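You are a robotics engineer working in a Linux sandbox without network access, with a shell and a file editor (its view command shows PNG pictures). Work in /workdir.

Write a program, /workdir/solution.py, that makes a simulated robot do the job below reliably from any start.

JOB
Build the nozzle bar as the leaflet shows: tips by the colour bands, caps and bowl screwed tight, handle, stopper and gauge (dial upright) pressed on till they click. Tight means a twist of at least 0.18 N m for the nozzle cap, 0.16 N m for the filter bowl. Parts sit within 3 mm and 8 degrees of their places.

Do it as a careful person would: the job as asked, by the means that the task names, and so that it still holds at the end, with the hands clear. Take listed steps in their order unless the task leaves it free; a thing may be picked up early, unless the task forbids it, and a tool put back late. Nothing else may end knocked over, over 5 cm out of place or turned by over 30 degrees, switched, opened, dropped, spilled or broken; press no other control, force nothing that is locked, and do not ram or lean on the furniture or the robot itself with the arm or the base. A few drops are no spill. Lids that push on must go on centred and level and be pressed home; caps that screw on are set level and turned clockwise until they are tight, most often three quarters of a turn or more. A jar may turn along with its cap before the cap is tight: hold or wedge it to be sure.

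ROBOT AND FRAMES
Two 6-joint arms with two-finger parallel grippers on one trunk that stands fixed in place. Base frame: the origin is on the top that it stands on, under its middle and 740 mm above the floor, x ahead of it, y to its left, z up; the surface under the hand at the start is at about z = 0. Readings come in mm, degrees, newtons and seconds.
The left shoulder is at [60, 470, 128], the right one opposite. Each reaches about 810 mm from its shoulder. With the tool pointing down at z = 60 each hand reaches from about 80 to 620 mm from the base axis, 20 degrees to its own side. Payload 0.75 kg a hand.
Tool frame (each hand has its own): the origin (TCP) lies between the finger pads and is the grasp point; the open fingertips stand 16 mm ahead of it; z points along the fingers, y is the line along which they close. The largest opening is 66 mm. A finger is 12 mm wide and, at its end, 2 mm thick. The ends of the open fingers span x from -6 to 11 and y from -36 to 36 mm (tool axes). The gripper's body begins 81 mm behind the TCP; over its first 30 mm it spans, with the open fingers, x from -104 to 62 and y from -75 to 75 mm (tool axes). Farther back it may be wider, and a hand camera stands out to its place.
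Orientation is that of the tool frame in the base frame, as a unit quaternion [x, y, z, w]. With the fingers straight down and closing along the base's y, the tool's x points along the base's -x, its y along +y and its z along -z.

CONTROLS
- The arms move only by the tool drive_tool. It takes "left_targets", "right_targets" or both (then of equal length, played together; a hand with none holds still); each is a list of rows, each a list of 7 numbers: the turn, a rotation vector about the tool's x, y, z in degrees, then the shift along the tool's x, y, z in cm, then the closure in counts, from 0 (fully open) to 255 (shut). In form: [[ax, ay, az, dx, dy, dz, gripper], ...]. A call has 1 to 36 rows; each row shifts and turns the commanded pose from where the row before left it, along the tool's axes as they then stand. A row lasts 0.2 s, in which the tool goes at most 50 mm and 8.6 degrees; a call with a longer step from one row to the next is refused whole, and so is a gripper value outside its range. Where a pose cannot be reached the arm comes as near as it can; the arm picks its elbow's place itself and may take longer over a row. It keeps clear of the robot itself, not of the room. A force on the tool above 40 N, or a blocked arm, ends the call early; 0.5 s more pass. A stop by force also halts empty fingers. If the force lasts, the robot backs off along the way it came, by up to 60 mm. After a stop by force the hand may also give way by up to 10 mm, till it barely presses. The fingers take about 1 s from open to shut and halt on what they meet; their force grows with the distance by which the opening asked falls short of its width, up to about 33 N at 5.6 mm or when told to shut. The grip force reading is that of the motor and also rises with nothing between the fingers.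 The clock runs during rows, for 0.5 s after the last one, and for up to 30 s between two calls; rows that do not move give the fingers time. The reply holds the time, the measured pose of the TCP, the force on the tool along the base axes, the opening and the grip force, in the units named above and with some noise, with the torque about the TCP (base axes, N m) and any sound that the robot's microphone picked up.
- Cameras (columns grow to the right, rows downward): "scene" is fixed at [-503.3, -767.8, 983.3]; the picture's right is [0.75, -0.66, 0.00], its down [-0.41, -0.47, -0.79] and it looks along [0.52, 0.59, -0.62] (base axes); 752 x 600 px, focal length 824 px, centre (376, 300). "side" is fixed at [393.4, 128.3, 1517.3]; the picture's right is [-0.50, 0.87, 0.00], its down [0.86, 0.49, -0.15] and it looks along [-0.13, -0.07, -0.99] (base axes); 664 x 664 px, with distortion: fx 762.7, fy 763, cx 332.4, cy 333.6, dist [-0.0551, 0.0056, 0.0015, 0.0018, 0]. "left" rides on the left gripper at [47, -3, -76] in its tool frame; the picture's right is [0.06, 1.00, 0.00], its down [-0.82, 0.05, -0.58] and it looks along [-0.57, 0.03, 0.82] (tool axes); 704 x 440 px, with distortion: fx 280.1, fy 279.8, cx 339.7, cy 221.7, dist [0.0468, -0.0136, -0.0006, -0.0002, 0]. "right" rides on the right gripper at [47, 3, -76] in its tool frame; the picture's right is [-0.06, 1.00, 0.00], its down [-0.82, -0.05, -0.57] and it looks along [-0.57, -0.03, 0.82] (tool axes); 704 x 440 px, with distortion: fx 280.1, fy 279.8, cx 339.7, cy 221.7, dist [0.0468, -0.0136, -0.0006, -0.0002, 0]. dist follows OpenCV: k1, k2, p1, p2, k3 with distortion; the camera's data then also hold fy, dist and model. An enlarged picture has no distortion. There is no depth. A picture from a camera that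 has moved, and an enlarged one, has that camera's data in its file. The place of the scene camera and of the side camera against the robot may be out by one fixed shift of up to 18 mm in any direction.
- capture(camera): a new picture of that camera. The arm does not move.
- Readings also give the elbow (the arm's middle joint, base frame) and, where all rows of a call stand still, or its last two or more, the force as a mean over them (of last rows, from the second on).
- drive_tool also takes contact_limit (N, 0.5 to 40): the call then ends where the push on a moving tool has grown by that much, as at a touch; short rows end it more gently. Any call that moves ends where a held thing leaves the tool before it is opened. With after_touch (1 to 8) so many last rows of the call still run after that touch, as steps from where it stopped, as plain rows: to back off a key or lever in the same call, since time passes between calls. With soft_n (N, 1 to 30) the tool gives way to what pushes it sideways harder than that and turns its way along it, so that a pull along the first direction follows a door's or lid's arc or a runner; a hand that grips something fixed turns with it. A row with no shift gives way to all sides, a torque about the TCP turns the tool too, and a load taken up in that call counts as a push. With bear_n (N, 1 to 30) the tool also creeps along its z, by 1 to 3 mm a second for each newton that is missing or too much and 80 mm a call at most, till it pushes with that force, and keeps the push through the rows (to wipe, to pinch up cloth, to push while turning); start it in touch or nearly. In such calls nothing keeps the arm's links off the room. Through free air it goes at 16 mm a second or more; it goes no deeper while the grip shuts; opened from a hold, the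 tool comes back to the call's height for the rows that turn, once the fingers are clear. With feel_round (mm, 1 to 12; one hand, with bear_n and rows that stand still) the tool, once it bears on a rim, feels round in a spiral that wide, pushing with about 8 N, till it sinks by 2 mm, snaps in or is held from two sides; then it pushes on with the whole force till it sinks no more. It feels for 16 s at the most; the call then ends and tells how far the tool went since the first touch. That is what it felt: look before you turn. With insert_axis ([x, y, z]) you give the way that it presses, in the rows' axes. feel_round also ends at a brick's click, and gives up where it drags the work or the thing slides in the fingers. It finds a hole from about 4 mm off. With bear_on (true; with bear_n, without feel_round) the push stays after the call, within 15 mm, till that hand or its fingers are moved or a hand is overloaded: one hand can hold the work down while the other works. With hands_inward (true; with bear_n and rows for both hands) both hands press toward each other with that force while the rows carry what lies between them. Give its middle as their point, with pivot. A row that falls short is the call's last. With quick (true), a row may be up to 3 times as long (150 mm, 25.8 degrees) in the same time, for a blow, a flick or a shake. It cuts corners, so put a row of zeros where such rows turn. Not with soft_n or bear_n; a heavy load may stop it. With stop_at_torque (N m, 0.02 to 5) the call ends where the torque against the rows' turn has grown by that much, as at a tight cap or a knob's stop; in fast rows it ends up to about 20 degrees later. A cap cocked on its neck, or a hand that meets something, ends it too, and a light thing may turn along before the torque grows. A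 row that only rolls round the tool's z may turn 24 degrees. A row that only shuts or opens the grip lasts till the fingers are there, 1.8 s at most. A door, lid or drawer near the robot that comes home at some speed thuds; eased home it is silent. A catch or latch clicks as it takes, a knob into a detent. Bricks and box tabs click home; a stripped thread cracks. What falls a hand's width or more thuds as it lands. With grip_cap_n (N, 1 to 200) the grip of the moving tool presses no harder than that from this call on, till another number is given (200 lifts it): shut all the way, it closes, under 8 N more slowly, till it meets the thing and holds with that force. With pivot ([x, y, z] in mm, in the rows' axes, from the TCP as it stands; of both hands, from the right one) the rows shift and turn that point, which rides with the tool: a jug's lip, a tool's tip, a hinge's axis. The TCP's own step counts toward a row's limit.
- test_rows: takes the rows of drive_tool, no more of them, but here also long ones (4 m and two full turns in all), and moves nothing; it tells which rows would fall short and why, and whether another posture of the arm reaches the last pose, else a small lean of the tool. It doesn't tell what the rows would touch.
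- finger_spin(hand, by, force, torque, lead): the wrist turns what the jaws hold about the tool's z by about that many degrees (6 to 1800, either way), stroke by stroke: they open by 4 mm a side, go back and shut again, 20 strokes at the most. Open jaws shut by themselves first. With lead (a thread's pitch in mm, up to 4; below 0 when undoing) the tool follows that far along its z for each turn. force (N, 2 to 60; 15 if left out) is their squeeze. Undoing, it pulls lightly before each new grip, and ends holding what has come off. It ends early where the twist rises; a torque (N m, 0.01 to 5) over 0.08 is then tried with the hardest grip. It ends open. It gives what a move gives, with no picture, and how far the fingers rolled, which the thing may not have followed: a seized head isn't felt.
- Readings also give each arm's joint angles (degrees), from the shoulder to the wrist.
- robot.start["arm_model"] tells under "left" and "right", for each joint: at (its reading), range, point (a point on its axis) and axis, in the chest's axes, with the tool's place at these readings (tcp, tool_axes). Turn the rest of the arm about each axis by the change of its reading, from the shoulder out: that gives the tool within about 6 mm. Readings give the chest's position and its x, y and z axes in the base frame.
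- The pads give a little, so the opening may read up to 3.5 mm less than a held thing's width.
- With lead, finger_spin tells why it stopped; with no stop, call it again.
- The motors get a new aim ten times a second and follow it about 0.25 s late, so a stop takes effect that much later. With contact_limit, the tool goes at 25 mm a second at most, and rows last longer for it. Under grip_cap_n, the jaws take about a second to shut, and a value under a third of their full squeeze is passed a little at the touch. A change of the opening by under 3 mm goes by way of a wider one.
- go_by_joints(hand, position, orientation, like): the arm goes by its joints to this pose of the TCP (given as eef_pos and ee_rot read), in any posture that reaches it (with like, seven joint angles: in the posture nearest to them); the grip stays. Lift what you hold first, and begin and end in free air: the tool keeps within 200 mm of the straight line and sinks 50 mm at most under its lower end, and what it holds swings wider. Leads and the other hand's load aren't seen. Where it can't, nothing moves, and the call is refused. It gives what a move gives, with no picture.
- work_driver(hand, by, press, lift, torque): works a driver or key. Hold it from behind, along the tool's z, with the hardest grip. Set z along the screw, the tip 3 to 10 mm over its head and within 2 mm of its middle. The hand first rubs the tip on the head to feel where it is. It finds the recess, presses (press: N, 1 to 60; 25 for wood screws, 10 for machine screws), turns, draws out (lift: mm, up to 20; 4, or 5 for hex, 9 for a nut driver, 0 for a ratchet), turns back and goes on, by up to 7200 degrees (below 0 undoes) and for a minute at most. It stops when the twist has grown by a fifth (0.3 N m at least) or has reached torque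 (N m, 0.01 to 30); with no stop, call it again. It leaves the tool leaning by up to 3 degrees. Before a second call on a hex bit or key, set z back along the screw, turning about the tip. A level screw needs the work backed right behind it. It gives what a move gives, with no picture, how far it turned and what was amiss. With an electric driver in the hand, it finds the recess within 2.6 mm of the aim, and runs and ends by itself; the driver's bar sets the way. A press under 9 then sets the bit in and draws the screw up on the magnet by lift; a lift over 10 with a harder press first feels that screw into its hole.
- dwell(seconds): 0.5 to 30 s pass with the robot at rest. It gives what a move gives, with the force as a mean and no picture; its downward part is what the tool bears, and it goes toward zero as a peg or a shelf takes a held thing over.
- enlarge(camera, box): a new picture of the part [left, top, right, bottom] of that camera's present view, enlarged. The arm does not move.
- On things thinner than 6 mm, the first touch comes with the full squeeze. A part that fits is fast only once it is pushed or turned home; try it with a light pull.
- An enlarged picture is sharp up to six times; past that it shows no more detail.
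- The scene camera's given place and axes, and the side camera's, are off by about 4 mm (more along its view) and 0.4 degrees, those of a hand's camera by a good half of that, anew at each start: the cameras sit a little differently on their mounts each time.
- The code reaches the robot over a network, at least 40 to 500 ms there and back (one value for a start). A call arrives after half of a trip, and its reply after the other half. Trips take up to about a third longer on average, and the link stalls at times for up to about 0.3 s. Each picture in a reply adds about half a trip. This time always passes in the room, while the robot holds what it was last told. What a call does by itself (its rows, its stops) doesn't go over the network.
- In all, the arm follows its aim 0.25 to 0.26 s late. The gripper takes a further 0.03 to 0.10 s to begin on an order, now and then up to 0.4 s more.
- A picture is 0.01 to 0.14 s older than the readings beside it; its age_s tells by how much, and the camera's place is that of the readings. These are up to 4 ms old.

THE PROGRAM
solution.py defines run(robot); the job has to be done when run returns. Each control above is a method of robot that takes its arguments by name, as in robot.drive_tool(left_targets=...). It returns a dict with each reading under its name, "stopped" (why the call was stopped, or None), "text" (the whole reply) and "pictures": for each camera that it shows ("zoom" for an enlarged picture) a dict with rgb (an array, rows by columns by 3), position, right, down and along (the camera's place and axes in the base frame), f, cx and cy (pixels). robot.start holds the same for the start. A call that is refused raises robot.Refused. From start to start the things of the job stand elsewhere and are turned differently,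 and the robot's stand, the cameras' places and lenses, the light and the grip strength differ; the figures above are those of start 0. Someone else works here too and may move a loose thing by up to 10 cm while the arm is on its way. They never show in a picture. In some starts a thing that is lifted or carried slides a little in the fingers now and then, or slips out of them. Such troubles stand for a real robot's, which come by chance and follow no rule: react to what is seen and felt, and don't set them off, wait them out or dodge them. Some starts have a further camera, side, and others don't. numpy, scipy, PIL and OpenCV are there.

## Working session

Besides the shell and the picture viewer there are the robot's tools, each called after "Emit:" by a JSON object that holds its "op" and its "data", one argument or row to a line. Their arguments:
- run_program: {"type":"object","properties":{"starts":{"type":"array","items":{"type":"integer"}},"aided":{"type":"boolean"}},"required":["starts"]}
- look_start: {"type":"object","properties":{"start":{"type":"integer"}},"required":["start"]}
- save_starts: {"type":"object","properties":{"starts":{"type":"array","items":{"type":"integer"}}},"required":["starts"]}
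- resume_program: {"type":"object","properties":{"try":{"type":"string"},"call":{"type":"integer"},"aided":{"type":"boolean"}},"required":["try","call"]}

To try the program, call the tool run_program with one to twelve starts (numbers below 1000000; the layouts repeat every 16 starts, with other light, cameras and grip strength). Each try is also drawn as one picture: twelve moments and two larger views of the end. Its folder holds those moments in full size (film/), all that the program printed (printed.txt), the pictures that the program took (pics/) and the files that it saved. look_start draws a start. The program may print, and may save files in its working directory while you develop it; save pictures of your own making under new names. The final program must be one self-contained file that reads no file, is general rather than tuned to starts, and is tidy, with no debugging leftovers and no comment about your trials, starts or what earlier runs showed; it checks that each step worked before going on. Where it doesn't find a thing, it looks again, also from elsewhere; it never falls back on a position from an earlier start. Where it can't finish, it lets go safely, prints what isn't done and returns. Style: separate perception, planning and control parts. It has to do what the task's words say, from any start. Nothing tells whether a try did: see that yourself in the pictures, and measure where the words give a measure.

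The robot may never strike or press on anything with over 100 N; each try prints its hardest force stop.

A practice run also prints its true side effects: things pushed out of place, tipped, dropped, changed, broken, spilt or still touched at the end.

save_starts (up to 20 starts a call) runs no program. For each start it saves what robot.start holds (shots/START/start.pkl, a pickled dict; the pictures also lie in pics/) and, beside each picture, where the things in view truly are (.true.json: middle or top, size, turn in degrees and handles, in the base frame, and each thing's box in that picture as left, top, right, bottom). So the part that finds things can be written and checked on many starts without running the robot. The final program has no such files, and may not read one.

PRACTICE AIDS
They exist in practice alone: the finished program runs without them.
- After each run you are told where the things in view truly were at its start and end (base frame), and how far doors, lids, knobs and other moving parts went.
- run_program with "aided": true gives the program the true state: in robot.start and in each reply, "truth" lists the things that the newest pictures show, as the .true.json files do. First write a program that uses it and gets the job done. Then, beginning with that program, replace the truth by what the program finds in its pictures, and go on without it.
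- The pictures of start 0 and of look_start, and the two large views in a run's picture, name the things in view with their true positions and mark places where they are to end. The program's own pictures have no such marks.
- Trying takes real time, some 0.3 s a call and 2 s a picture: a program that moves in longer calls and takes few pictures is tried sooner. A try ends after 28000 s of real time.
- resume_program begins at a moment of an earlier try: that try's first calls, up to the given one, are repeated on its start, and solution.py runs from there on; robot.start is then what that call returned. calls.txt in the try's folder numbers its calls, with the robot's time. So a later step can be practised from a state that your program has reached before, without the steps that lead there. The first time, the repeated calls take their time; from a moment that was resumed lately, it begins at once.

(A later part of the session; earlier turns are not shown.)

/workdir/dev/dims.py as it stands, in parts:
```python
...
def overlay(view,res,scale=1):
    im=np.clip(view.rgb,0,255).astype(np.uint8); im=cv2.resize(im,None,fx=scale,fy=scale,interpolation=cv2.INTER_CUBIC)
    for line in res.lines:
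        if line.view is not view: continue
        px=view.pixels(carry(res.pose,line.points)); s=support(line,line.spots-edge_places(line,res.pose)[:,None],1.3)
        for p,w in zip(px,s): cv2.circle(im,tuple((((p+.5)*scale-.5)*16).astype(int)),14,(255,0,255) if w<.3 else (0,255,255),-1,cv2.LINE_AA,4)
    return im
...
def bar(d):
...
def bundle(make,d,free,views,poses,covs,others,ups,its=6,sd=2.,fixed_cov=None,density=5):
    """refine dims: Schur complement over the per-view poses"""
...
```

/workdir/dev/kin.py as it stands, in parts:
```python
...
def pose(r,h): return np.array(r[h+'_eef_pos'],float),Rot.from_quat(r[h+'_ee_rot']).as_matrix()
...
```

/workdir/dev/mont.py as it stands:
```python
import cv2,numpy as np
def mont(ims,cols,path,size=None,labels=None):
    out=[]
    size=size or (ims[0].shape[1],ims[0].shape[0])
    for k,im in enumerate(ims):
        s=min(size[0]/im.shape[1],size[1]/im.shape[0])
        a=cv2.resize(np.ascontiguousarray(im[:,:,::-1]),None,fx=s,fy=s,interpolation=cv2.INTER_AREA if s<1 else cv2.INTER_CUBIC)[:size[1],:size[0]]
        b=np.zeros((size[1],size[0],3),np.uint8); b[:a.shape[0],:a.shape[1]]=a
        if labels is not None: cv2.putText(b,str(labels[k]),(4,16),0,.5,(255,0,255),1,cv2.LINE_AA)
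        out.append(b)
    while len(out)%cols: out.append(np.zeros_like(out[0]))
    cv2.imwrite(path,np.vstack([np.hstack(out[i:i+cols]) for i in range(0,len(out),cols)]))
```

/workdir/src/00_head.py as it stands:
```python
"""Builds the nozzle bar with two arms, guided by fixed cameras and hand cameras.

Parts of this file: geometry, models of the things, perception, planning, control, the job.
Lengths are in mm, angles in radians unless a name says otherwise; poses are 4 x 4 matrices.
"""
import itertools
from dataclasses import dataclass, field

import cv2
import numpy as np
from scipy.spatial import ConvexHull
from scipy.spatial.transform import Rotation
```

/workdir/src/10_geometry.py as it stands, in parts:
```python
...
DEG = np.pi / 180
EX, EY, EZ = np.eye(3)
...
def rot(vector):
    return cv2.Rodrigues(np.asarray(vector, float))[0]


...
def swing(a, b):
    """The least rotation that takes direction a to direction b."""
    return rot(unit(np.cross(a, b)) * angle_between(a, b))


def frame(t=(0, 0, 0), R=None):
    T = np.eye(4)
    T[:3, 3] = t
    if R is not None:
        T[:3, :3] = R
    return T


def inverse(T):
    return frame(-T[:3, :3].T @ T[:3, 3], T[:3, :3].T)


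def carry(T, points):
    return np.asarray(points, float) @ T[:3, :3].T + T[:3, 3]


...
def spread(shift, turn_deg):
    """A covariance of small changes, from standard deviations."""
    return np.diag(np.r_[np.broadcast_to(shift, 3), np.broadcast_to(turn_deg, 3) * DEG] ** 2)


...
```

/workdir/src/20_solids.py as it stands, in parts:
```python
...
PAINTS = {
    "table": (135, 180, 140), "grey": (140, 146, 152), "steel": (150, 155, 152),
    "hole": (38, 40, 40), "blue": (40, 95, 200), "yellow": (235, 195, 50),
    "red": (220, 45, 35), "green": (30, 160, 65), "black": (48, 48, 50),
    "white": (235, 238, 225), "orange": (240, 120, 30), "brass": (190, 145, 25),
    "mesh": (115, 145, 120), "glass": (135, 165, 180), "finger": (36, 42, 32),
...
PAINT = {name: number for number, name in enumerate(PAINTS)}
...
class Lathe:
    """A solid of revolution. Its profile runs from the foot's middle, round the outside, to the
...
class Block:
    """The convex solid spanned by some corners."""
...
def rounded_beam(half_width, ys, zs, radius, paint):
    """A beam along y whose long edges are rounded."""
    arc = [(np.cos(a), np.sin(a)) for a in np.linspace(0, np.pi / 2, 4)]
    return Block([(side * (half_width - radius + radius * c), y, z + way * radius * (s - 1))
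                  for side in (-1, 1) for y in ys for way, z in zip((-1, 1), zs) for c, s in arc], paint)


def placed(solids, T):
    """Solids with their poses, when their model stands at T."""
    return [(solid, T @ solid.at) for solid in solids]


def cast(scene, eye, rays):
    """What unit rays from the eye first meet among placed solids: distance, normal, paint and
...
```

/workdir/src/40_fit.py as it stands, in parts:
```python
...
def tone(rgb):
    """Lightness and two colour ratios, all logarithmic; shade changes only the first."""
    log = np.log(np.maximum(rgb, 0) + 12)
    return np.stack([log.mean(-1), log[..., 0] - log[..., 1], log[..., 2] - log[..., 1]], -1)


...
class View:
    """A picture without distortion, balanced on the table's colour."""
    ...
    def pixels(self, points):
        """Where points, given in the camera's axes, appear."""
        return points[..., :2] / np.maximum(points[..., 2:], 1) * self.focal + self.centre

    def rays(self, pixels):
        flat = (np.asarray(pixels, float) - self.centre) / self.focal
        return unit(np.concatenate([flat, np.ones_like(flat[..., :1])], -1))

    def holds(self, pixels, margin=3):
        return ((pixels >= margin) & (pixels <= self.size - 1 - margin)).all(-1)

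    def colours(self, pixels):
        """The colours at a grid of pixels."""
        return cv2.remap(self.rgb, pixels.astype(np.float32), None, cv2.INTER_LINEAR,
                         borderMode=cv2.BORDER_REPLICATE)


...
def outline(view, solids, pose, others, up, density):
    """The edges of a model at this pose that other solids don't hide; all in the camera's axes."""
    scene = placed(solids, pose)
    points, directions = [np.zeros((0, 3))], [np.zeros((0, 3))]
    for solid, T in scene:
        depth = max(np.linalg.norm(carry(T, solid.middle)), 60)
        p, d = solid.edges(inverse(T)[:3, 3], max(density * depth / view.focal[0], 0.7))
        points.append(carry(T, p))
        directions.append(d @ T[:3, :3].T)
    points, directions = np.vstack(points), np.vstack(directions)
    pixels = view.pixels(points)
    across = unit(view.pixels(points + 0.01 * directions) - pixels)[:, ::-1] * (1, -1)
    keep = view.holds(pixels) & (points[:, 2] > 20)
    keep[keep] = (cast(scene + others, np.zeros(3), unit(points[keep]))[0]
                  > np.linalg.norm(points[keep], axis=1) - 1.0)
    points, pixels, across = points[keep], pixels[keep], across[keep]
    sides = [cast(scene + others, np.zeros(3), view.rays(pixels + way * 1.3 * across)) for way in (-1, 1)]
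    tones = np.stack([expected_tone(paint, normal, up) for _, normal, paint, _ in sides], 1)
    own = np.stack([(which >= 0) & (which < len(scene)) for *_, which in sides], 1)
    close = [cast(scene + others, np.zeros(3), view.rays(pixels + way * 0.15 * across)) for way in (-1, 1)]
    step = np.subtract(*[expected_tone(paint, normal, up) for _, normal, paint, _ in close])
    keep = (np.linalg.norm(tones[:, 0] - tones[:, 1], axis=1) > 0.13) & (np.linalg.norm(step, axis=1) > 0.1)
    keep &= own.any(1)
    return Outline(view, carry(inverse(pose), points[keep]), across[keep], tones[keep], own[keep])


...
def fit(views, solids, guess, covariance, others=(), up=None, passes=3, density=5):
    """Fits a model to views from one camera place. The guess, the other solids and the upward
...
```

View /workdir/pics/a.png

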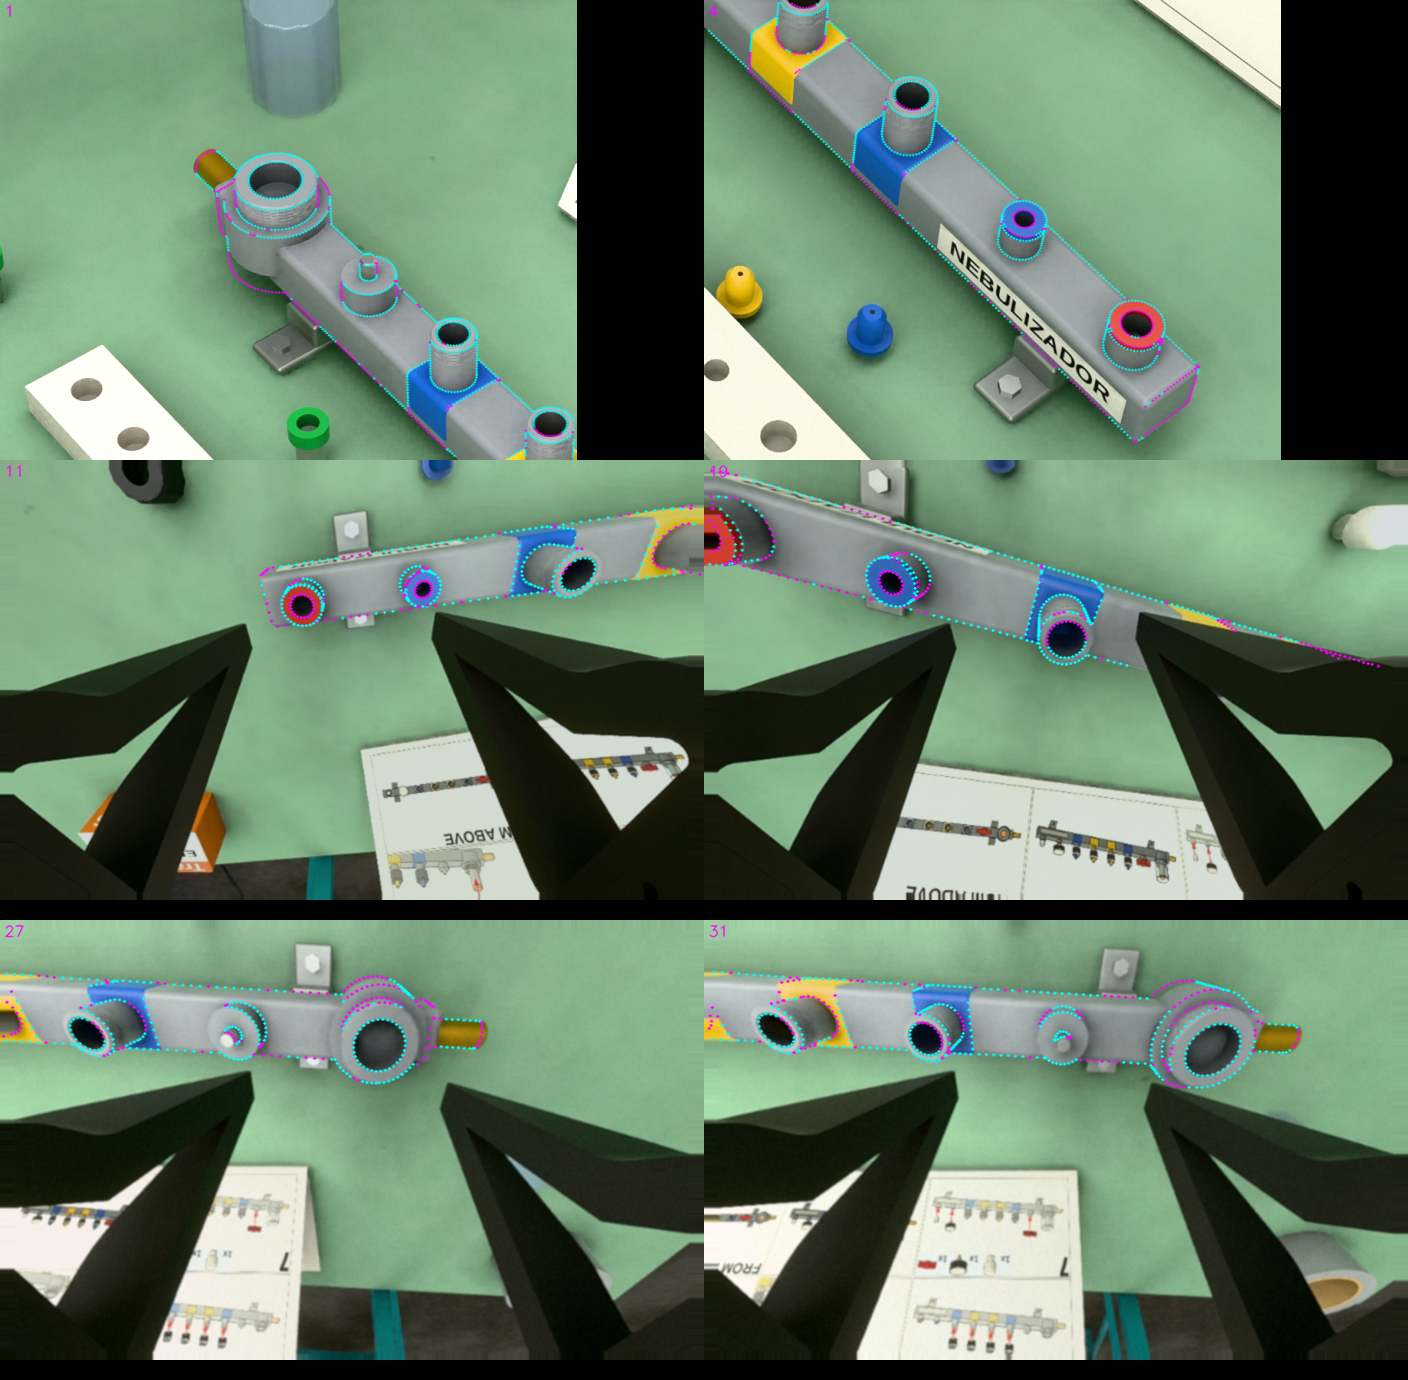

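```bash
cd /workdir; python3 - <<'E'
s=open('src/40_fit.py').read()
s=s.replace("""    close = [cast(scene + others, np.zeros(3), view.rays(pixels + way * 0.15 * across)) for way in (-1, 1)]
""","""    hair = 0.1 * view.focal[0] / points[:, 2:] * across
    close = [cast(scene + others, np.zeros(3), view.rays(pixels + way * hair)) for way in (-1, 1)]
""")
open('src/40_fit.py','w').write(s)
E
cat > dev/pdims.py <<'E'
from dims import *
from kin import pose
L=pickle.load(open('/workdir/runs/006_start9/log.pkl','rb'))
def G(d): return type('g',(),d)
def strainer(d):
    g=G(d); return [Lathe((0,0),(g.r-g.c,0,'mesh'),(g.r,g.c,'mesh'),(g.r,g.z,'mesh'),(g.R,g.z,'green'),(g.R,g.H,'green'),(g.h,g.H,'green'),(g.h,g.z,'green'),(0,g.z,'grey'))]
def tip(d):
    g=G(d); c='blue'; return [Lathe((0,0),(g.r,0,c),(g.r,g.z0,c),(g.R,g.z0,c),(g.R,g.z1,c),(g.n,g.z1,c),(g.n,g.z2,c),(g.t,g.H,c),(g.h,g.H,c),(0,g.H,'hole'))]
def cap(d):
    g=G(d); c='black'; return [Lathe((0,0),(g.R,0,c),(g.R,g.H-g.c,c),(g.R-g.c,g.H,c),(g.h,g.H,c),(g.h,1,'dark'),(0,1,'dark'))]
def screen(d):
    g=G(d); c='orange'; return [Lathe((0,0),(g.R-g.c,0,c),(g.R,g.c,c),(g.R,g.z0,c),(g.R,g.z1,'mesh'),(g.R,g.H-g.c,c),(g.R-g.c,g.H,c),(0,g.H,c))]
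def bowl(d):
    g=G(d); c='glass'; return [Lathe((0,0),(g.R,0,c),(g.R,g.H-g.c,c),(g.R-g.c,g.H,c),(0,g.H,c))]
def stopper(d):
    g=G(d); c='white'; return [Lathe((0,0),(g.r-1,0,c),(g.r,1,c),(g.r,g.z0,c),(g.R-g.c0,g.z0,c),(g.R,g.z0+g.c0,c),(g.R,g.H-g.c,c),(g.R-g.c,g.H,c),(0,g.H,c))]
def handle(d):
    g=G(d); c='red'; b=rounded_beam(g.w,(-g.l,g.l),(g.z0,g.z1),g.rad,c); return [Lathe((0,0),(g.R,0,c),(g.R,g.H,c),(0,g.H,c)),Block(b.corners@rot(EZ*np.pi/2).T,c)]
def gauge(d):
    g=G(d); c='black'; return [Lathe((0,0),(g.r-.7,0,'brass'),(g.r,.7,'brass'),(g.r,g.z0,'brass'),(g.n,g.z0,'brass'),(g.n,g.z1,'brass'),(g.R,g.z1,c),(g.R,g.H,c),(g.d,g.H,c),(0,g.H,'white'))]
PAINTS['dark']=(15,18,15); PAINT['dark']=len(PAINT); import dims; dims.PALETTE=np.array(list(PAINTS.values()),float)
M={'strainer':(strainer,dict(r=7,c=.7,z=24,R=10,H=32,h=5.5),'r z H h'),'tip':(tip,dict(r=5,z0=6,z1=9,R=10,n=6,z2=21,t=3.5,H=25,h=1),'z0 z1 n z2 t h'),
'cap':(cap,dict(R=15.7,H=24,c=1,h=7.5),'R c h'),'screen':(screen,dict(R=12,c=1.5,z0=5,z1=53,H=58),'c z0 z1 H'),'bowl':(bowl,dict(R=24.7,H=60,c=1),'R'),
'stopper':(stopper,dict(r=6,z0=12,R=10,c0=2,H=32,c=2),'r z0 R c0 H c'),'handle':(handle,dict(R=11,H=16,w=6,l=28,z0=2,z1=14,rad=2),'H w l z0 z1'),'gauge':(gauge,dict(r=4,z0=14,n=7,z1=22,R=22,H=40,d=19),'r z0 n z1 d')}
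tab={}; ims=[]; lab=[]
for cam,r,p,tag,P in L:
    if cam not in tab: tab[cam]=View(p).table
for name,(make,d,free) in M.items():
    views=[];poses=[];covs=[];oth=[];ups=[]
    for i,(cam,r,p,tag,P) in enumerate(L):
        if tag!=name or (name=='gauge' and r is None and cam=='scene'): continue
        v=View(p,tab[cam]); C=v.told.copy(); W=frame((P[0],P[1],0),rot(EZ*149*DEG) if name=='handle' else None)
        Ws=[W]
        if name=='gauge': Ws=[frame((205,104,15),rot(EZ*a*DEG)@rot(EY*50*DEG))@frame((0,0,-20)) for a in range(0,360,20)]
        if r is None: C[:3,3]+=(-7,-5,9.5); cov=spread(3,.5 if name!='gauge' else 6)
        else: cov=spread(6,2.5 if name!='gauge' else 6)
        f=max([fit([v],make(d),inverse(C)@W@frame(o),cov,up=C[2,:3],passes=4) for W in Ws for o in ([(0,0,0)] if name=='gauge' else [(0,0,0),(6,6,0),(-6,6,0),(6,-6,0),(-6,-6,0)])],key=lambda f:f.score*min(f.count,150))
        views.append(v); poses.append(f.pose); covs.append(cov); oth.append([]); ups.append(C[2,:3])
    print(name); import io,contextlib; o=io.StringIO()
    with contextlib.redirect_stdout(o): d,res=bundle(make,d,free.split(),views,poses,covs,oth,ups,its=8)
    print(o.getvalue().splitlines()[-2:])
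    for v,r in list(zip(views,res))[:1]+list(zip(views,res))[-2:]:
        c=np.clip(v.pixels(carry(r.pose,(0,0,d['H']/2))),(200,180),v.size-(200,180)).astype(int); ims.append(overlay(v,r)[c[1]-180:c[1]+180,c[0]-200:c[0]+200]); lab.append('%s %.2f'%(name,r.score))
mont(ims,6,'/workdir/pics/a.png',size=(330,297),labels=lab)
E
cd dev; time python3 pdims.py
```

```text
strainer
['7 score 0.235 step 0.00', 'r=6.92(0.07), z=23.51(0.36), H=31.78(0.41), h=5.53(0.05)']
tip
['7 score 0.162 step 0.07', 'z0=6.27(0.53), z1=9.16(0.45), n=6.34(0.06), z2=21.71(0.30), t=4.18(0.13), h=1.17(0.09)']
cap
['7 score 0.061 step 0.00', 'R=15.70(2.00), c=1.00(2.00), h=7.50(2.00)']
screen
['7 score 0.272 step 0.01', 'c=0.68(0.73), z0=4.93(0.73), z1=52.47(0.88), H=57.33(1.36)']
bowl
['7 score 0.165 step 0.00', 'R=24.21(0.36)']
stopper
['7 score 0.417 step 0.11', 'r=5.87(0.34), z0=12.09(1.50), R=9.52(0.09), c0=2.09(1.50), H=30.83(1.51), c=3.17(1.51)']
handle
['7 score 0.278 step 0.04', 'H=15.97(0.28), w=5.55(0.04), l=26.76(0.09), z0=-0.33(0.25), z1=15.79(0.26)']
gauge
['7 score 0.022 step 0.00', 'r=4.00(2.00), z0=14.00(2.00), n=7.00(2.00), z1=22.00(2.00), d=19.00(2.00)']
real	0m13.376s
user	0m23.196s
sys	0m0.276s
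```

View /workdir/pics/a.png

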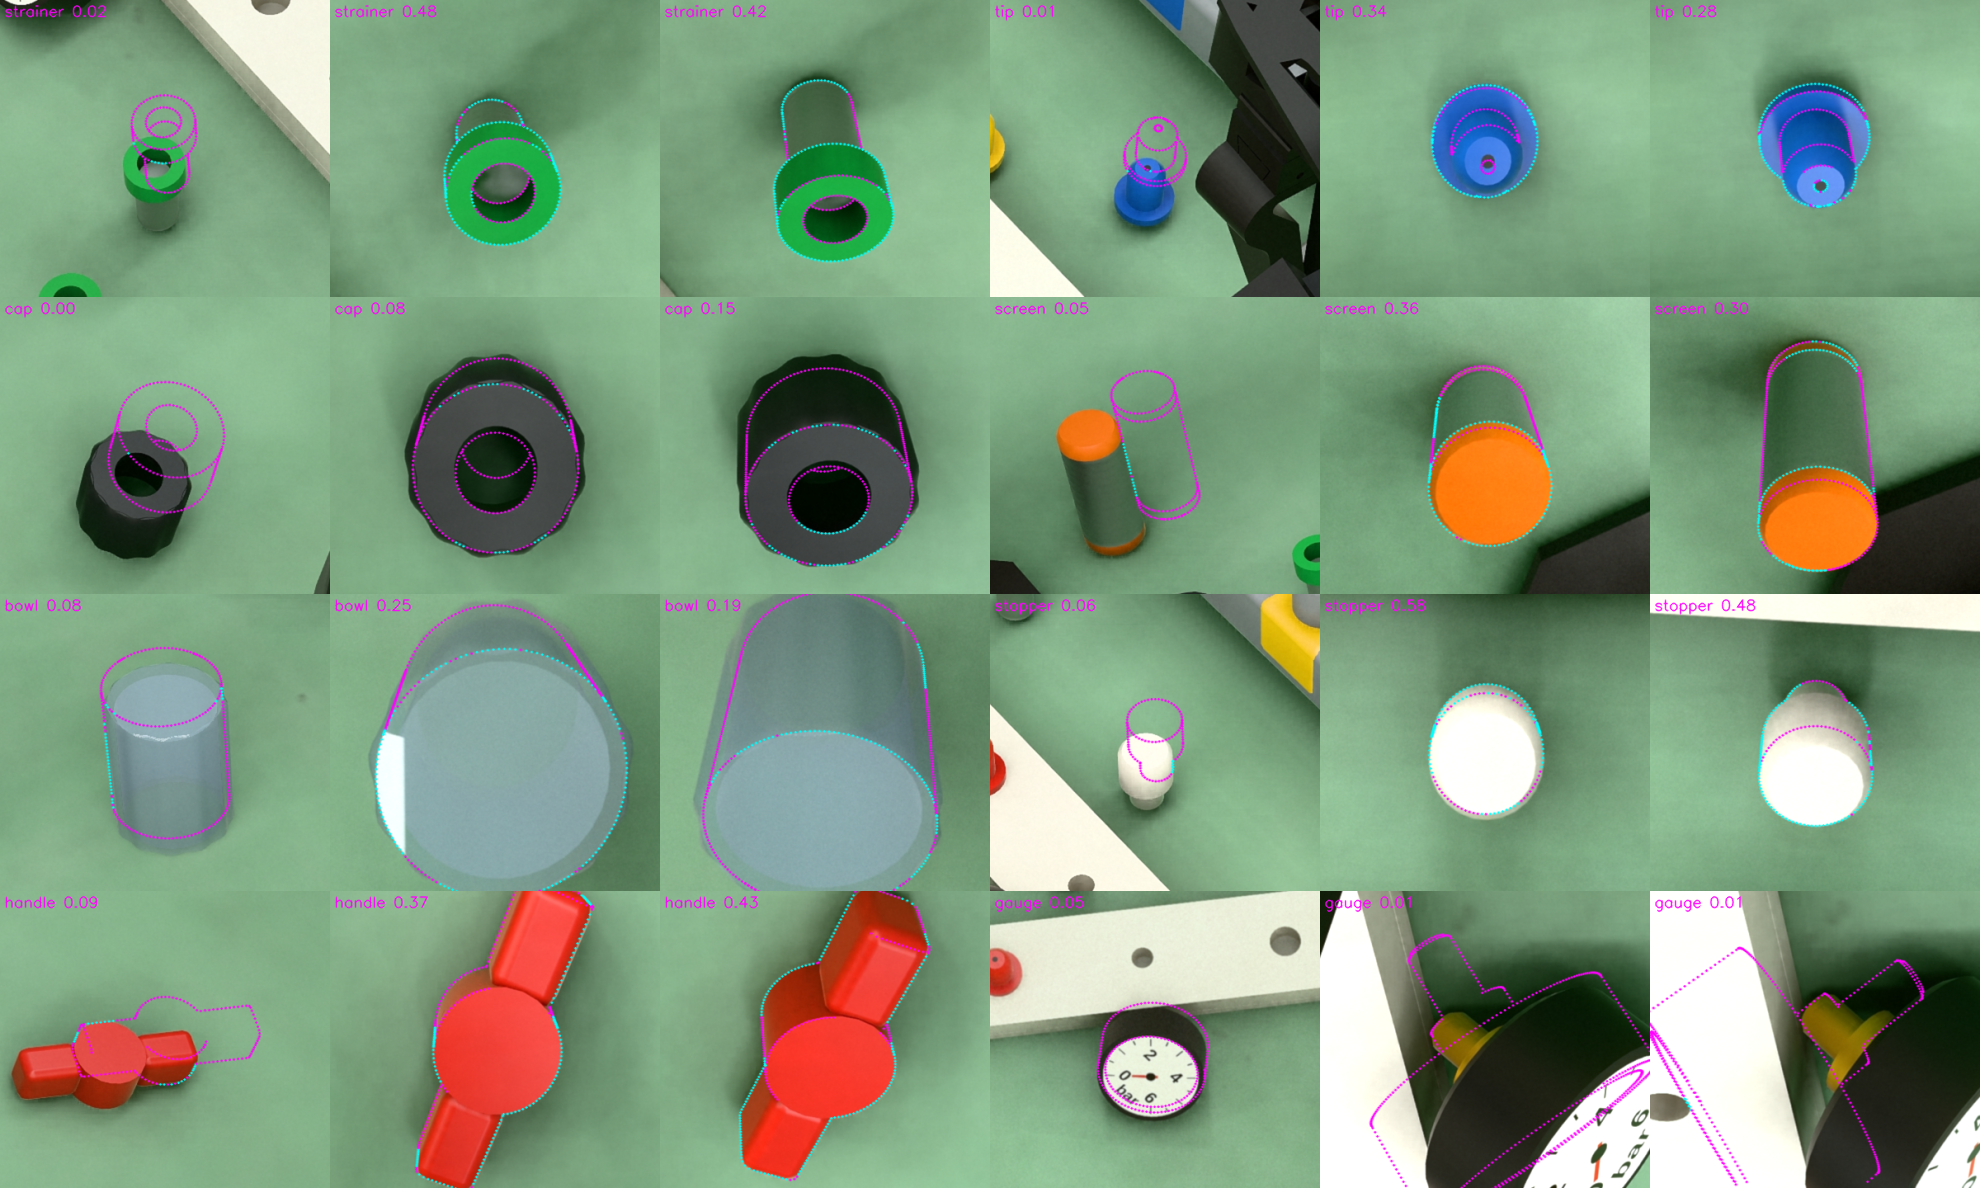

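```bash
cd /workdir; cat > src/30_models.py <<'E'
# ======================================================================================
# Models of the things
# ======================================================================================

# The bar's axes: origin on the table under its middle, y along it to the filter, z up.
BAR_TOP = 50.0
NECK_YS, NECK_TOP = (105.0, 35.0, -35.0, -105.0), 78.0
FILTER_Y, FILTER_TOP = 245.0, 70.0
STEM_Y, STEM_FOOT, STEM_TOP = 170.0, 64.3, 75.5
GAUGE_Y, STOPPER_Y, PORT_TOP = -175.0, -240.0, 66.5


def bar_solids(bands):
    """The bare bar with these colours of the bands."""
    def post(y, *profile):
        return Lathe(*profile, at=frame((0, y, 0)))

    top = BAR_TOP
    solids = [
        rounded_beam(15.8, (-264, 275), (top - 29.5, top), 2.2, "grey"),
        post(FILTER_Y, (0, 24), (26, 24, "grey"), (26, 56.2, "grey"), (20, 56.2, "grey"),
             (20, FILTER_TOP - 1, "grey"), (19, FILTER_TOP, "grey"), (13, FILTER_TOP, "grey"),
             (13, 55, "hole"), (0, 55, "hole")),
        post(STEM_Y, (0, top), (13, top, "grey"), (13, STEM_FOOT, "grey"), (4, STEM_FOOT, "grey"),
             (4, STEM_TOP - 1, "steel"), (3, STEM_TOP, "steel"), (0, STEM_TOP, "steel")),
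        Lathe((0, 275), (8, 275, "brass"), (8, 307, "brass"), (0, 307, "brass"),
              at=frame((0, 0, 36), rot(-EX * np.pi / 2)))]
    for y, colour in zip(NECK_YS, bands):
        solids.append(rounded_beam(15.85, (y - 14.6, y + 14.6), (top - 29.55, top + 0.05), 2.2, colour))
        solids.append(post(y, (0, top), (10.75, top, "grey"), (10.75, NECK_TOP - 0.7, "grey"),
                           (10.1, NECK_TOP, "grey"), (7.5, NECK_TOP, "grey"), (7.5, top + 1, "hole"),
                           (0, top + 1, "hole")))
    for y, radius, bore, colour in ((GAUGE_Y, 9, 4.4, "blue"), (STOPPER_Y, 11, 6.4, "red")):
        solids.append(post(y, (0, top), (radius, top, "grey"), (radius, PORT_TOP - 2.7, "grey"),
                           (radius, PORT_TOP, colour), (bore, PORT_TOP, colour), (bore, top + 1, "hole"),
                           (0, top + 1, "hole")))
    return solids


def tip_solids(paint):
    return [Lathe((0, 0), (5, 0, paint), (5, 6, paint), (10, 6, paint), (10, 9, paint), (6.3, 9, paint),
                  (6.3, 21.5, paint), (4, 25, paint), (1.1, 25, paint), (0, 25, "hole"))]


SOLIDS = {
    "strainer": [Lathe((0, 0), (6.2, 0, "mesh"), (6.9, 0.7, "mesh"), (6.9, 24, "mesh"), (10, 24, "green"),
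                       (10, 32, "green"), (5.5, 32, "green"), (5.5, 24, "green"), (0, 24, "grey"))],
    "blue tip": tip_solids("blue"), "yellow tip": tip_solids("yellow"), "red tip": tip_solids("red"),
    "cap": [Lathe((0, 0), (15.7, 0, "black"), (15.7, 23, "black"), (14.8, 24, "black"), (7.3, 24, "black"), (7.3, 1, "hole"), (0, 1, "hole"))],
    "screen": [Lathe((0, 0), (10.5, 0, "orange"), (12, 1.5, "orange"), (12, 5, "orange"), (12, 53, "mesh"), (12, 56.5, "orange"), (10.5, 58, "orange"), (0, 58, "orange"))],
    "bowl": [Lathe((0, 0), (24.6, 0, "glass"), (24.6, 60, "glass"), (0, 60, "glass"))],
    "stopper": [Lathe((0, 0), (5, 0, "white"), (6, 1, "white"), (6, 12, "white"), (7.5, 12, "white"), (9.5, 14, "white"), (9.5, 28.5, "white"), (7.5, 31, "white"), (0, 31, "white"))],
    "handle": [Lathe((0, 0), (11, 0, "red"), (11, 16, "red"), (0, 16, "red")), Block(rounded_beam(5.7, (-27.5, 27.5), (0, 15.9), 2, "red").corners @ rot(EZ * np.pi / 2), "red")],
    "gauge": [Lathe((0, 0), (3.3, 0, "brass"), (4, 0.7, "brass"), (4, 12, "brass"), (7, 12, "brass"), (7, 22, "brass"), (22, 22, "black"), (22, 40, "black"), (19, 40, "black"), (0, 40, "white"))],
}


E
cat > dev/colstat.py <<'E'
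from dims import *
import json
exec(open('/workdir/src/30_models.py').read())
NAMES={'strainer':'strainer','blue nozzle tip':'blue tip','yellow nozzle tip':'yellow tip','filter screen':'screen','nozzle cap':'cap','filter bowl':'bowl','valve handle':'handle','pressure gauge':'gauge'}
rows={}; tabs=[]
for i in range(16):
    s=pickle.load(open(f'/workdir/shots/{i}/start.pkl','rb'))
    for cam in ('left','right'):
        v=View(s['pictures'][cam]); tabs.append(tone(v.table)); p=s['pictures'][cam]
        for t in json.load(open(f'/workdir/shots/{i}/pics/000_{cam}.true.json'))['things']:
            if 'box' not in t or t['tilt']: continue
            b=np.array(t['box'],float)
            if b[0]<3 or b[1]<3 or b[2]>700 or b[3]>160: continue
            K=np.array([[p['f'],0,p['cx']],[0,p['fy'],p['cy']],[0,0,1]]); uv=cv2.undistortPoints(((b[:2]+b[2:])/2).reshape(1,1,2)+.5,K,p['dist']).ravel()
            G=inverse(v.told)@frame(t['centre'],rot(EZ*t['yaw']*DEG)); R=swing(G[:3,3],np.r_[uv,1]); G=frame((0,0,0),R)@G@frame((0,0,-t['size'][2]/2))
            S=SOLIDS[NAMES[t['name']]]; f=fit([v],S,G,spread(1.5,1.5))
            c=v.pixels(carry(f.pose,(0,0,t['size'][2]/2))); px=np.mgrid[-40:41,-40:41].reshape(2,-1).T+c.round(); px=px[v.holds(px)]
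            def lab(px):
                d,n,pa,w=cast(placed(S,f.pose),np.zeros(3),v.rays(px)); return pa,(n@f.pose[:3,2]>.5),w
            pa,top,w=lab(px); ok=w>=0
            for o in ((1.5,0),(-1.5,0),(0,1.5),(0,-1.5)):
                a,bb,_=lab(px+o); ok&=(a==pa)&(bb==top)
            col=v.colours(px[None])[0]
            for k in set(zip(pa[ok],top[ok])):
                m=ok&(pa==k[0])&(top==k[1])
                if m.sum()>3: rows.setdefault((NAMES[t['name']],list(PAINTS)[k[0]],'top' if k[1] else 'side'),[]).append(np.median(col[m],0))
print('table',np.quantile(tabs,[.02,.5,.98],axis=0).T.ravel())
for k in sorted(rows):
    a=np.array(rows[k]); print(k,len(a),np.median(a,0).round(),np.quantile(tone(a),[.08,.5,.92],axis=0).T.ravel())
# bar
d,poses=pickle.load(open('/workdir/dev/bar.pkl','rb')); L=pickle.load(open('/workdir/runs/005_start9/log.pkl','rb')); rows={}
S=bar_solids(('blue','yellow','yellow','blue'))
for (cam,r,p),P in zip(L,poses):
    v=View(p); px=np.mgrid[0:v.size[0]:3,0:(v.size[1] if r is None or 'dist' not in p else 150):3].reshape(2,-1).T.astype(float)
    dd,n,pa,w=cast(placed(S,P),np.zeros(3),v.rays(px)); top=n@P[:3,2]>.5; col=v.rgb[px[:,1].astype(int),px[:,0].astype(int)]
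    for k in set(zip(pa,top)):
        m=(pa==k[0])&(top==k[1])
        if m.sum()>30: rows.setdefault(('fixed' if r is None else 'hand',list(PAINTS)[k[0]],'top' if k[1] else 'side'),[]).append(np.median(col[m],0))
for k in sorted(rows):
    a=np.array(rows[k]); print(k,len(a),np.median(a,0).round(),np.quantile(tone(a),[.08,.5,.92],axis=0).T.ravel())
E
cd dev; time python3 colstat.py
```

```text
table [ 4.76  5.03  5.37 -0.3  -0.24 -0.18 -0.27 -0.22 -0.18]
('blue tip', 'blue', 'side') 9 [  5.  65. 133.] [ 3.9   4.03  4.17 -1.59 -1.38 -1.25  0.59  0.63  0.66]
('blue tip', 'blue', 'top') 21 [ 42.  91. 166.] [ 4.37  4.62  4.82 -1.15 -0.7  -0.41  0.46  0.56  0.64]
('cap', 'black', 'side') 17 [10. 25. 14.] [ 3.2   3.32  3.46 -0.62 -0.51 -0.39 -0.58 -0.37 -0.19]
('cap', 'black', 'top') 17 [44. 46. 44.] [ 3.83  4.03  4.4  -0.07 -0.03 -0.01 -0.07 -0.02  0.04]
('cap', 'hole', 'side') 17 [1. 7. 1.] [ 2.57  2.69  2.97 -0.54 -0.33 -0.11 -0.44 -0.34 -0.09]
('cap', 'hole', 'top') 4 [13. 31. 15.] [ 3.35  3.4   3.58 -0.6  -0.55 -0.35 -0.51 -0.39 -0.36]
('gauge', 'black', 'side') 6 [40. 50. 41.] [ 3.78  3.99  4.41 -0.34 -0.15 -0.01 -0.41 -0.24 -0.07]
('gauge', 'black', 'top') 6 [ 94. 101.  90.] [ 4.58  4.68  4.71 -0.21 -0.06 -0.   -0.2  -0.1  -0.06]
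('gauge', 'white', 'top') 6 [269. 267. 254.] [ 5.5   5.62  5.66 -0.03  0.01  0.04 -0.06 -0.05 -0.02]
('handle', 'red', 'side') 4 [101.  25.   4.] [ 3.6   3.69  3.91  1.07  1.13  1.17 -0.87 -0.84 -0.79]
('handle', 'red', 'top') 4 [242.  50.  36.] [ 4.44  4.51  4.62  1.06  1.41  1.55 -0.28 -0.23 -0.13]
('screen', 'mesh', 'side') 3 [ 84. 102.  78.] [ 4.49  4.6   4.82 -0.27 -0.17 -0.15 -0.32 -0.24 -0.2 ]
('screen', 'orange', 'top') 3 [252. 136.  58.] [ 4.93  5.03  5.03  0.4   0.61  0.63 -0.84 -0.73 -0.32]
('strainer', 'green', 'side') 13 [ 5. 90. 28.] [ 3.54  3.75  3.92 -1.9  -1.77 -1.46 -1.03 -0.98 -0.85]
('strainer', 'green', 'top') 20 [ 53. 171.  78.] [ 4.4   4.62  4.87 -1.42 -1.03 -0.67 -0.78 -0.69 -0.52]
('strainer', 'grey', 'top') 17 [112. 126. 115.] [ 4.28  4.86  5.1  -0.29 -0.1  -0.05 -0.32 -0.1  -0.06]
('strainer', 'mesh', 'side') 14 [54. 87. 59.] [ 4.17  4.36  4.45 -0.49 -0.4  -0.29 -0.46 -0.35 -0.27]
('yellow tip', 'yellow', 'side') 17 [183. 143.   1.] [ 4.16  4.29  4.46  0.17  0.2   0.23 -2.58 -2.41 -2.2 ]
('yellow tip', 'yellow', 'top') 31 [230. 191.  50.] [ 4.73  4.95  5.13  0.13  0.18  0.22 -1.86 -1.22 -0.74]
('fixed', 'blue', 'side') 10 [ 20.  86. 147.] [ 4.35  4.37  4.42 -1.2  -1.14 -1.01  0.47  0.49  0.52]
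('fixed', 'blue', 'top') 10 [ 50. 104. 191.] [ 4.61  4.73  4.84 -0.97 -0.62 -0.38  0.47  0.54  0.64]
('fixed', 'brass', 'side') 3 [103. 101.   6.] [ 4.08  4.11  4.14 -0.02  0.01  0.02 -1.94 -1.8  -1.77]
('fixed', 'brass', 'top') 3 [144. 111.   6.] [ 4.24  4.25  4.52  0.13  0.21  0.23 -1.9  -1.89 -1.52]
('fixed', 'grey', 'side') 10 [106. 117. 110.] [ 4.78  4.81  4.86 -0.11 -0.1  -0.08 -0.08 -0.06 -0.05]
('fixed', 'grey', 'top') 10 [156. 163. 163.] [ 5.12  5.15  5.17 -0.06 -0.05 -0.03 -0.01 -0.    0.01]
('fixed', 'hole', 'side') 10 [43. 41. 36.] [ 3.59  3.94  4.1  -0.11 -0.03  0.1  -0.16 -0.03  0.1 ]
('fixed', 'hole', 'top') 5 [78. 81. 82.] [ 4.07  4.52  4.61 -0.06 -0.06  0.09 -0.73  0.01  0.05]
('fixed', 'red', 'side') 1 [161.  44.  26.] [ 4.27  4.27  4.27  1.12  1.12  1.12 -0.39 -0.39 -0.39]
('fixed', 'red', 'top') 2 [226.  84.  73.] [ 4.8   4.83  4.85  0.9   0.91  0.92 -0.13 -0.12 -0.11]
('fixed', 'steel', 'side') 2 [108. 116. 103.] [ 4.78  4.8   4.81 -0.07 -0.07 -0.06 -0.12 -0.11 -0.1 ]
('fixed', 'steel', 'top') 2 [227. 239. 232.] [ 5.49  5.5   5.51 -0.05 -0.05 -0.05 -0.03 -0.03 -0.02]
('fixed', 'table', 'side') 10 [132. 176. 137.] [ 5.04  5.07  5.08 -0.27 -0.27 -0.26 -0.24 -0.24 -0.23]
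('fixed', 'yellow', 'side') 8 [205. 172.   7.] [ 4.51  4.52  4.79  0.15  0.16  0.18 -2.37 -2.25 -1.39]
('fixed', 'yellow', 'top') 8 [237. 197.  58.] [ 4.93  5.03  5.09  0.15  0.17  0.21 -1.45 -1.1  -0.87]
('hand', 'blue', 'side') 18 [ 68. 125. 175.] [ 4.65  4.85  4.94 -0.72 -0.54 -0.45  0.28  0.31  0.42]
('hand', 'blue', 'top') 27 [ 60. 111. 190.] [ 4.7   4.81  4.89 -0.7  -0.5  -0.41  0.46  0.49  0.58]
('hand', 'brass', 'side') 2 [118. 126. 102.] [ 4.56  4.8   5.03 -0.08 -0.06 -0.05 -0.53 -0.29 -0.04]
('hand', 'brass', 'top') 8 [130. 111.  13.] [ 4.3   4.32  4.65  0.05  0.16  0.17 -1.68 -1.58 -0.79]
('hand', 'grey', 'side') 32 [125. 138. 127.] [ 4.9   4.96  5.09 -0.14 -0.1  -0.08 -0.11 -0.08 -0.05]
('hand', 'grey', 'top') 32 [152. 162. 159.] [ 4.98  5.13  5.21 -0.07 -0.06 -0.05 -0.01 -0.01  0.  ]
('hand', 'hole', 'side') 26 [28. 31. 35.] [ 3.36  3.75  4.01 -0.42 -0.08  0.08 -0.09  0.03  0.44]
('hand', 'hole', 'top') 20 [53. 52. 59.] [ 3.37  4.04  4.46 -0.72 -0.08 -0.03 -0.04 -0.01  0.52]
('hand', 'red', 'side') 2 [123.  52.  34.] [ 4.05  4.26  4.48  0.66  0.76  0.87 -0.47 -0.36 -0.26]
('hand', 'red', 'top') 9 [202.  72.  60.] [ 4.53  4.7   4.74  0.85  0.95  1.11 -0.23 -0.16 -0.12]
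('hand', 'steel', 'side') 2 [112. 124. 114.] [ 4.84  4.86  4.87 -0.1  -0.09 -0.09 -0.09 -0.08 -0.06]
('hand', 'steel', 'top') 2 [160. 172. 160.] [ 5.15  5.17  5.19 -0.08 -0.07 -0.06 -0.07 -0.07 -0.07]
('hand', 'table', 'side') 32 [131. 174. 136.] [ 5.03  5.06  5.09 -0.27 -0.26 -0.25 -0.24 -0.23 -0.22]
('hand', 'yellow', 'side') 14 [220. 197.  93.] [ 5.08  5.13  5.2   0.06  0.11  0.13 -1.19 -0.68 -0.59]
('hand', 'yellow', 'top') 16 [224. 192.  75.] [ 4.98  5.08  5.17  0.11  0.16  0.19 -1.43 -0.85 -0.62]
real	0m4.041s
user	0m5.048s
sys	0m0.287s
```

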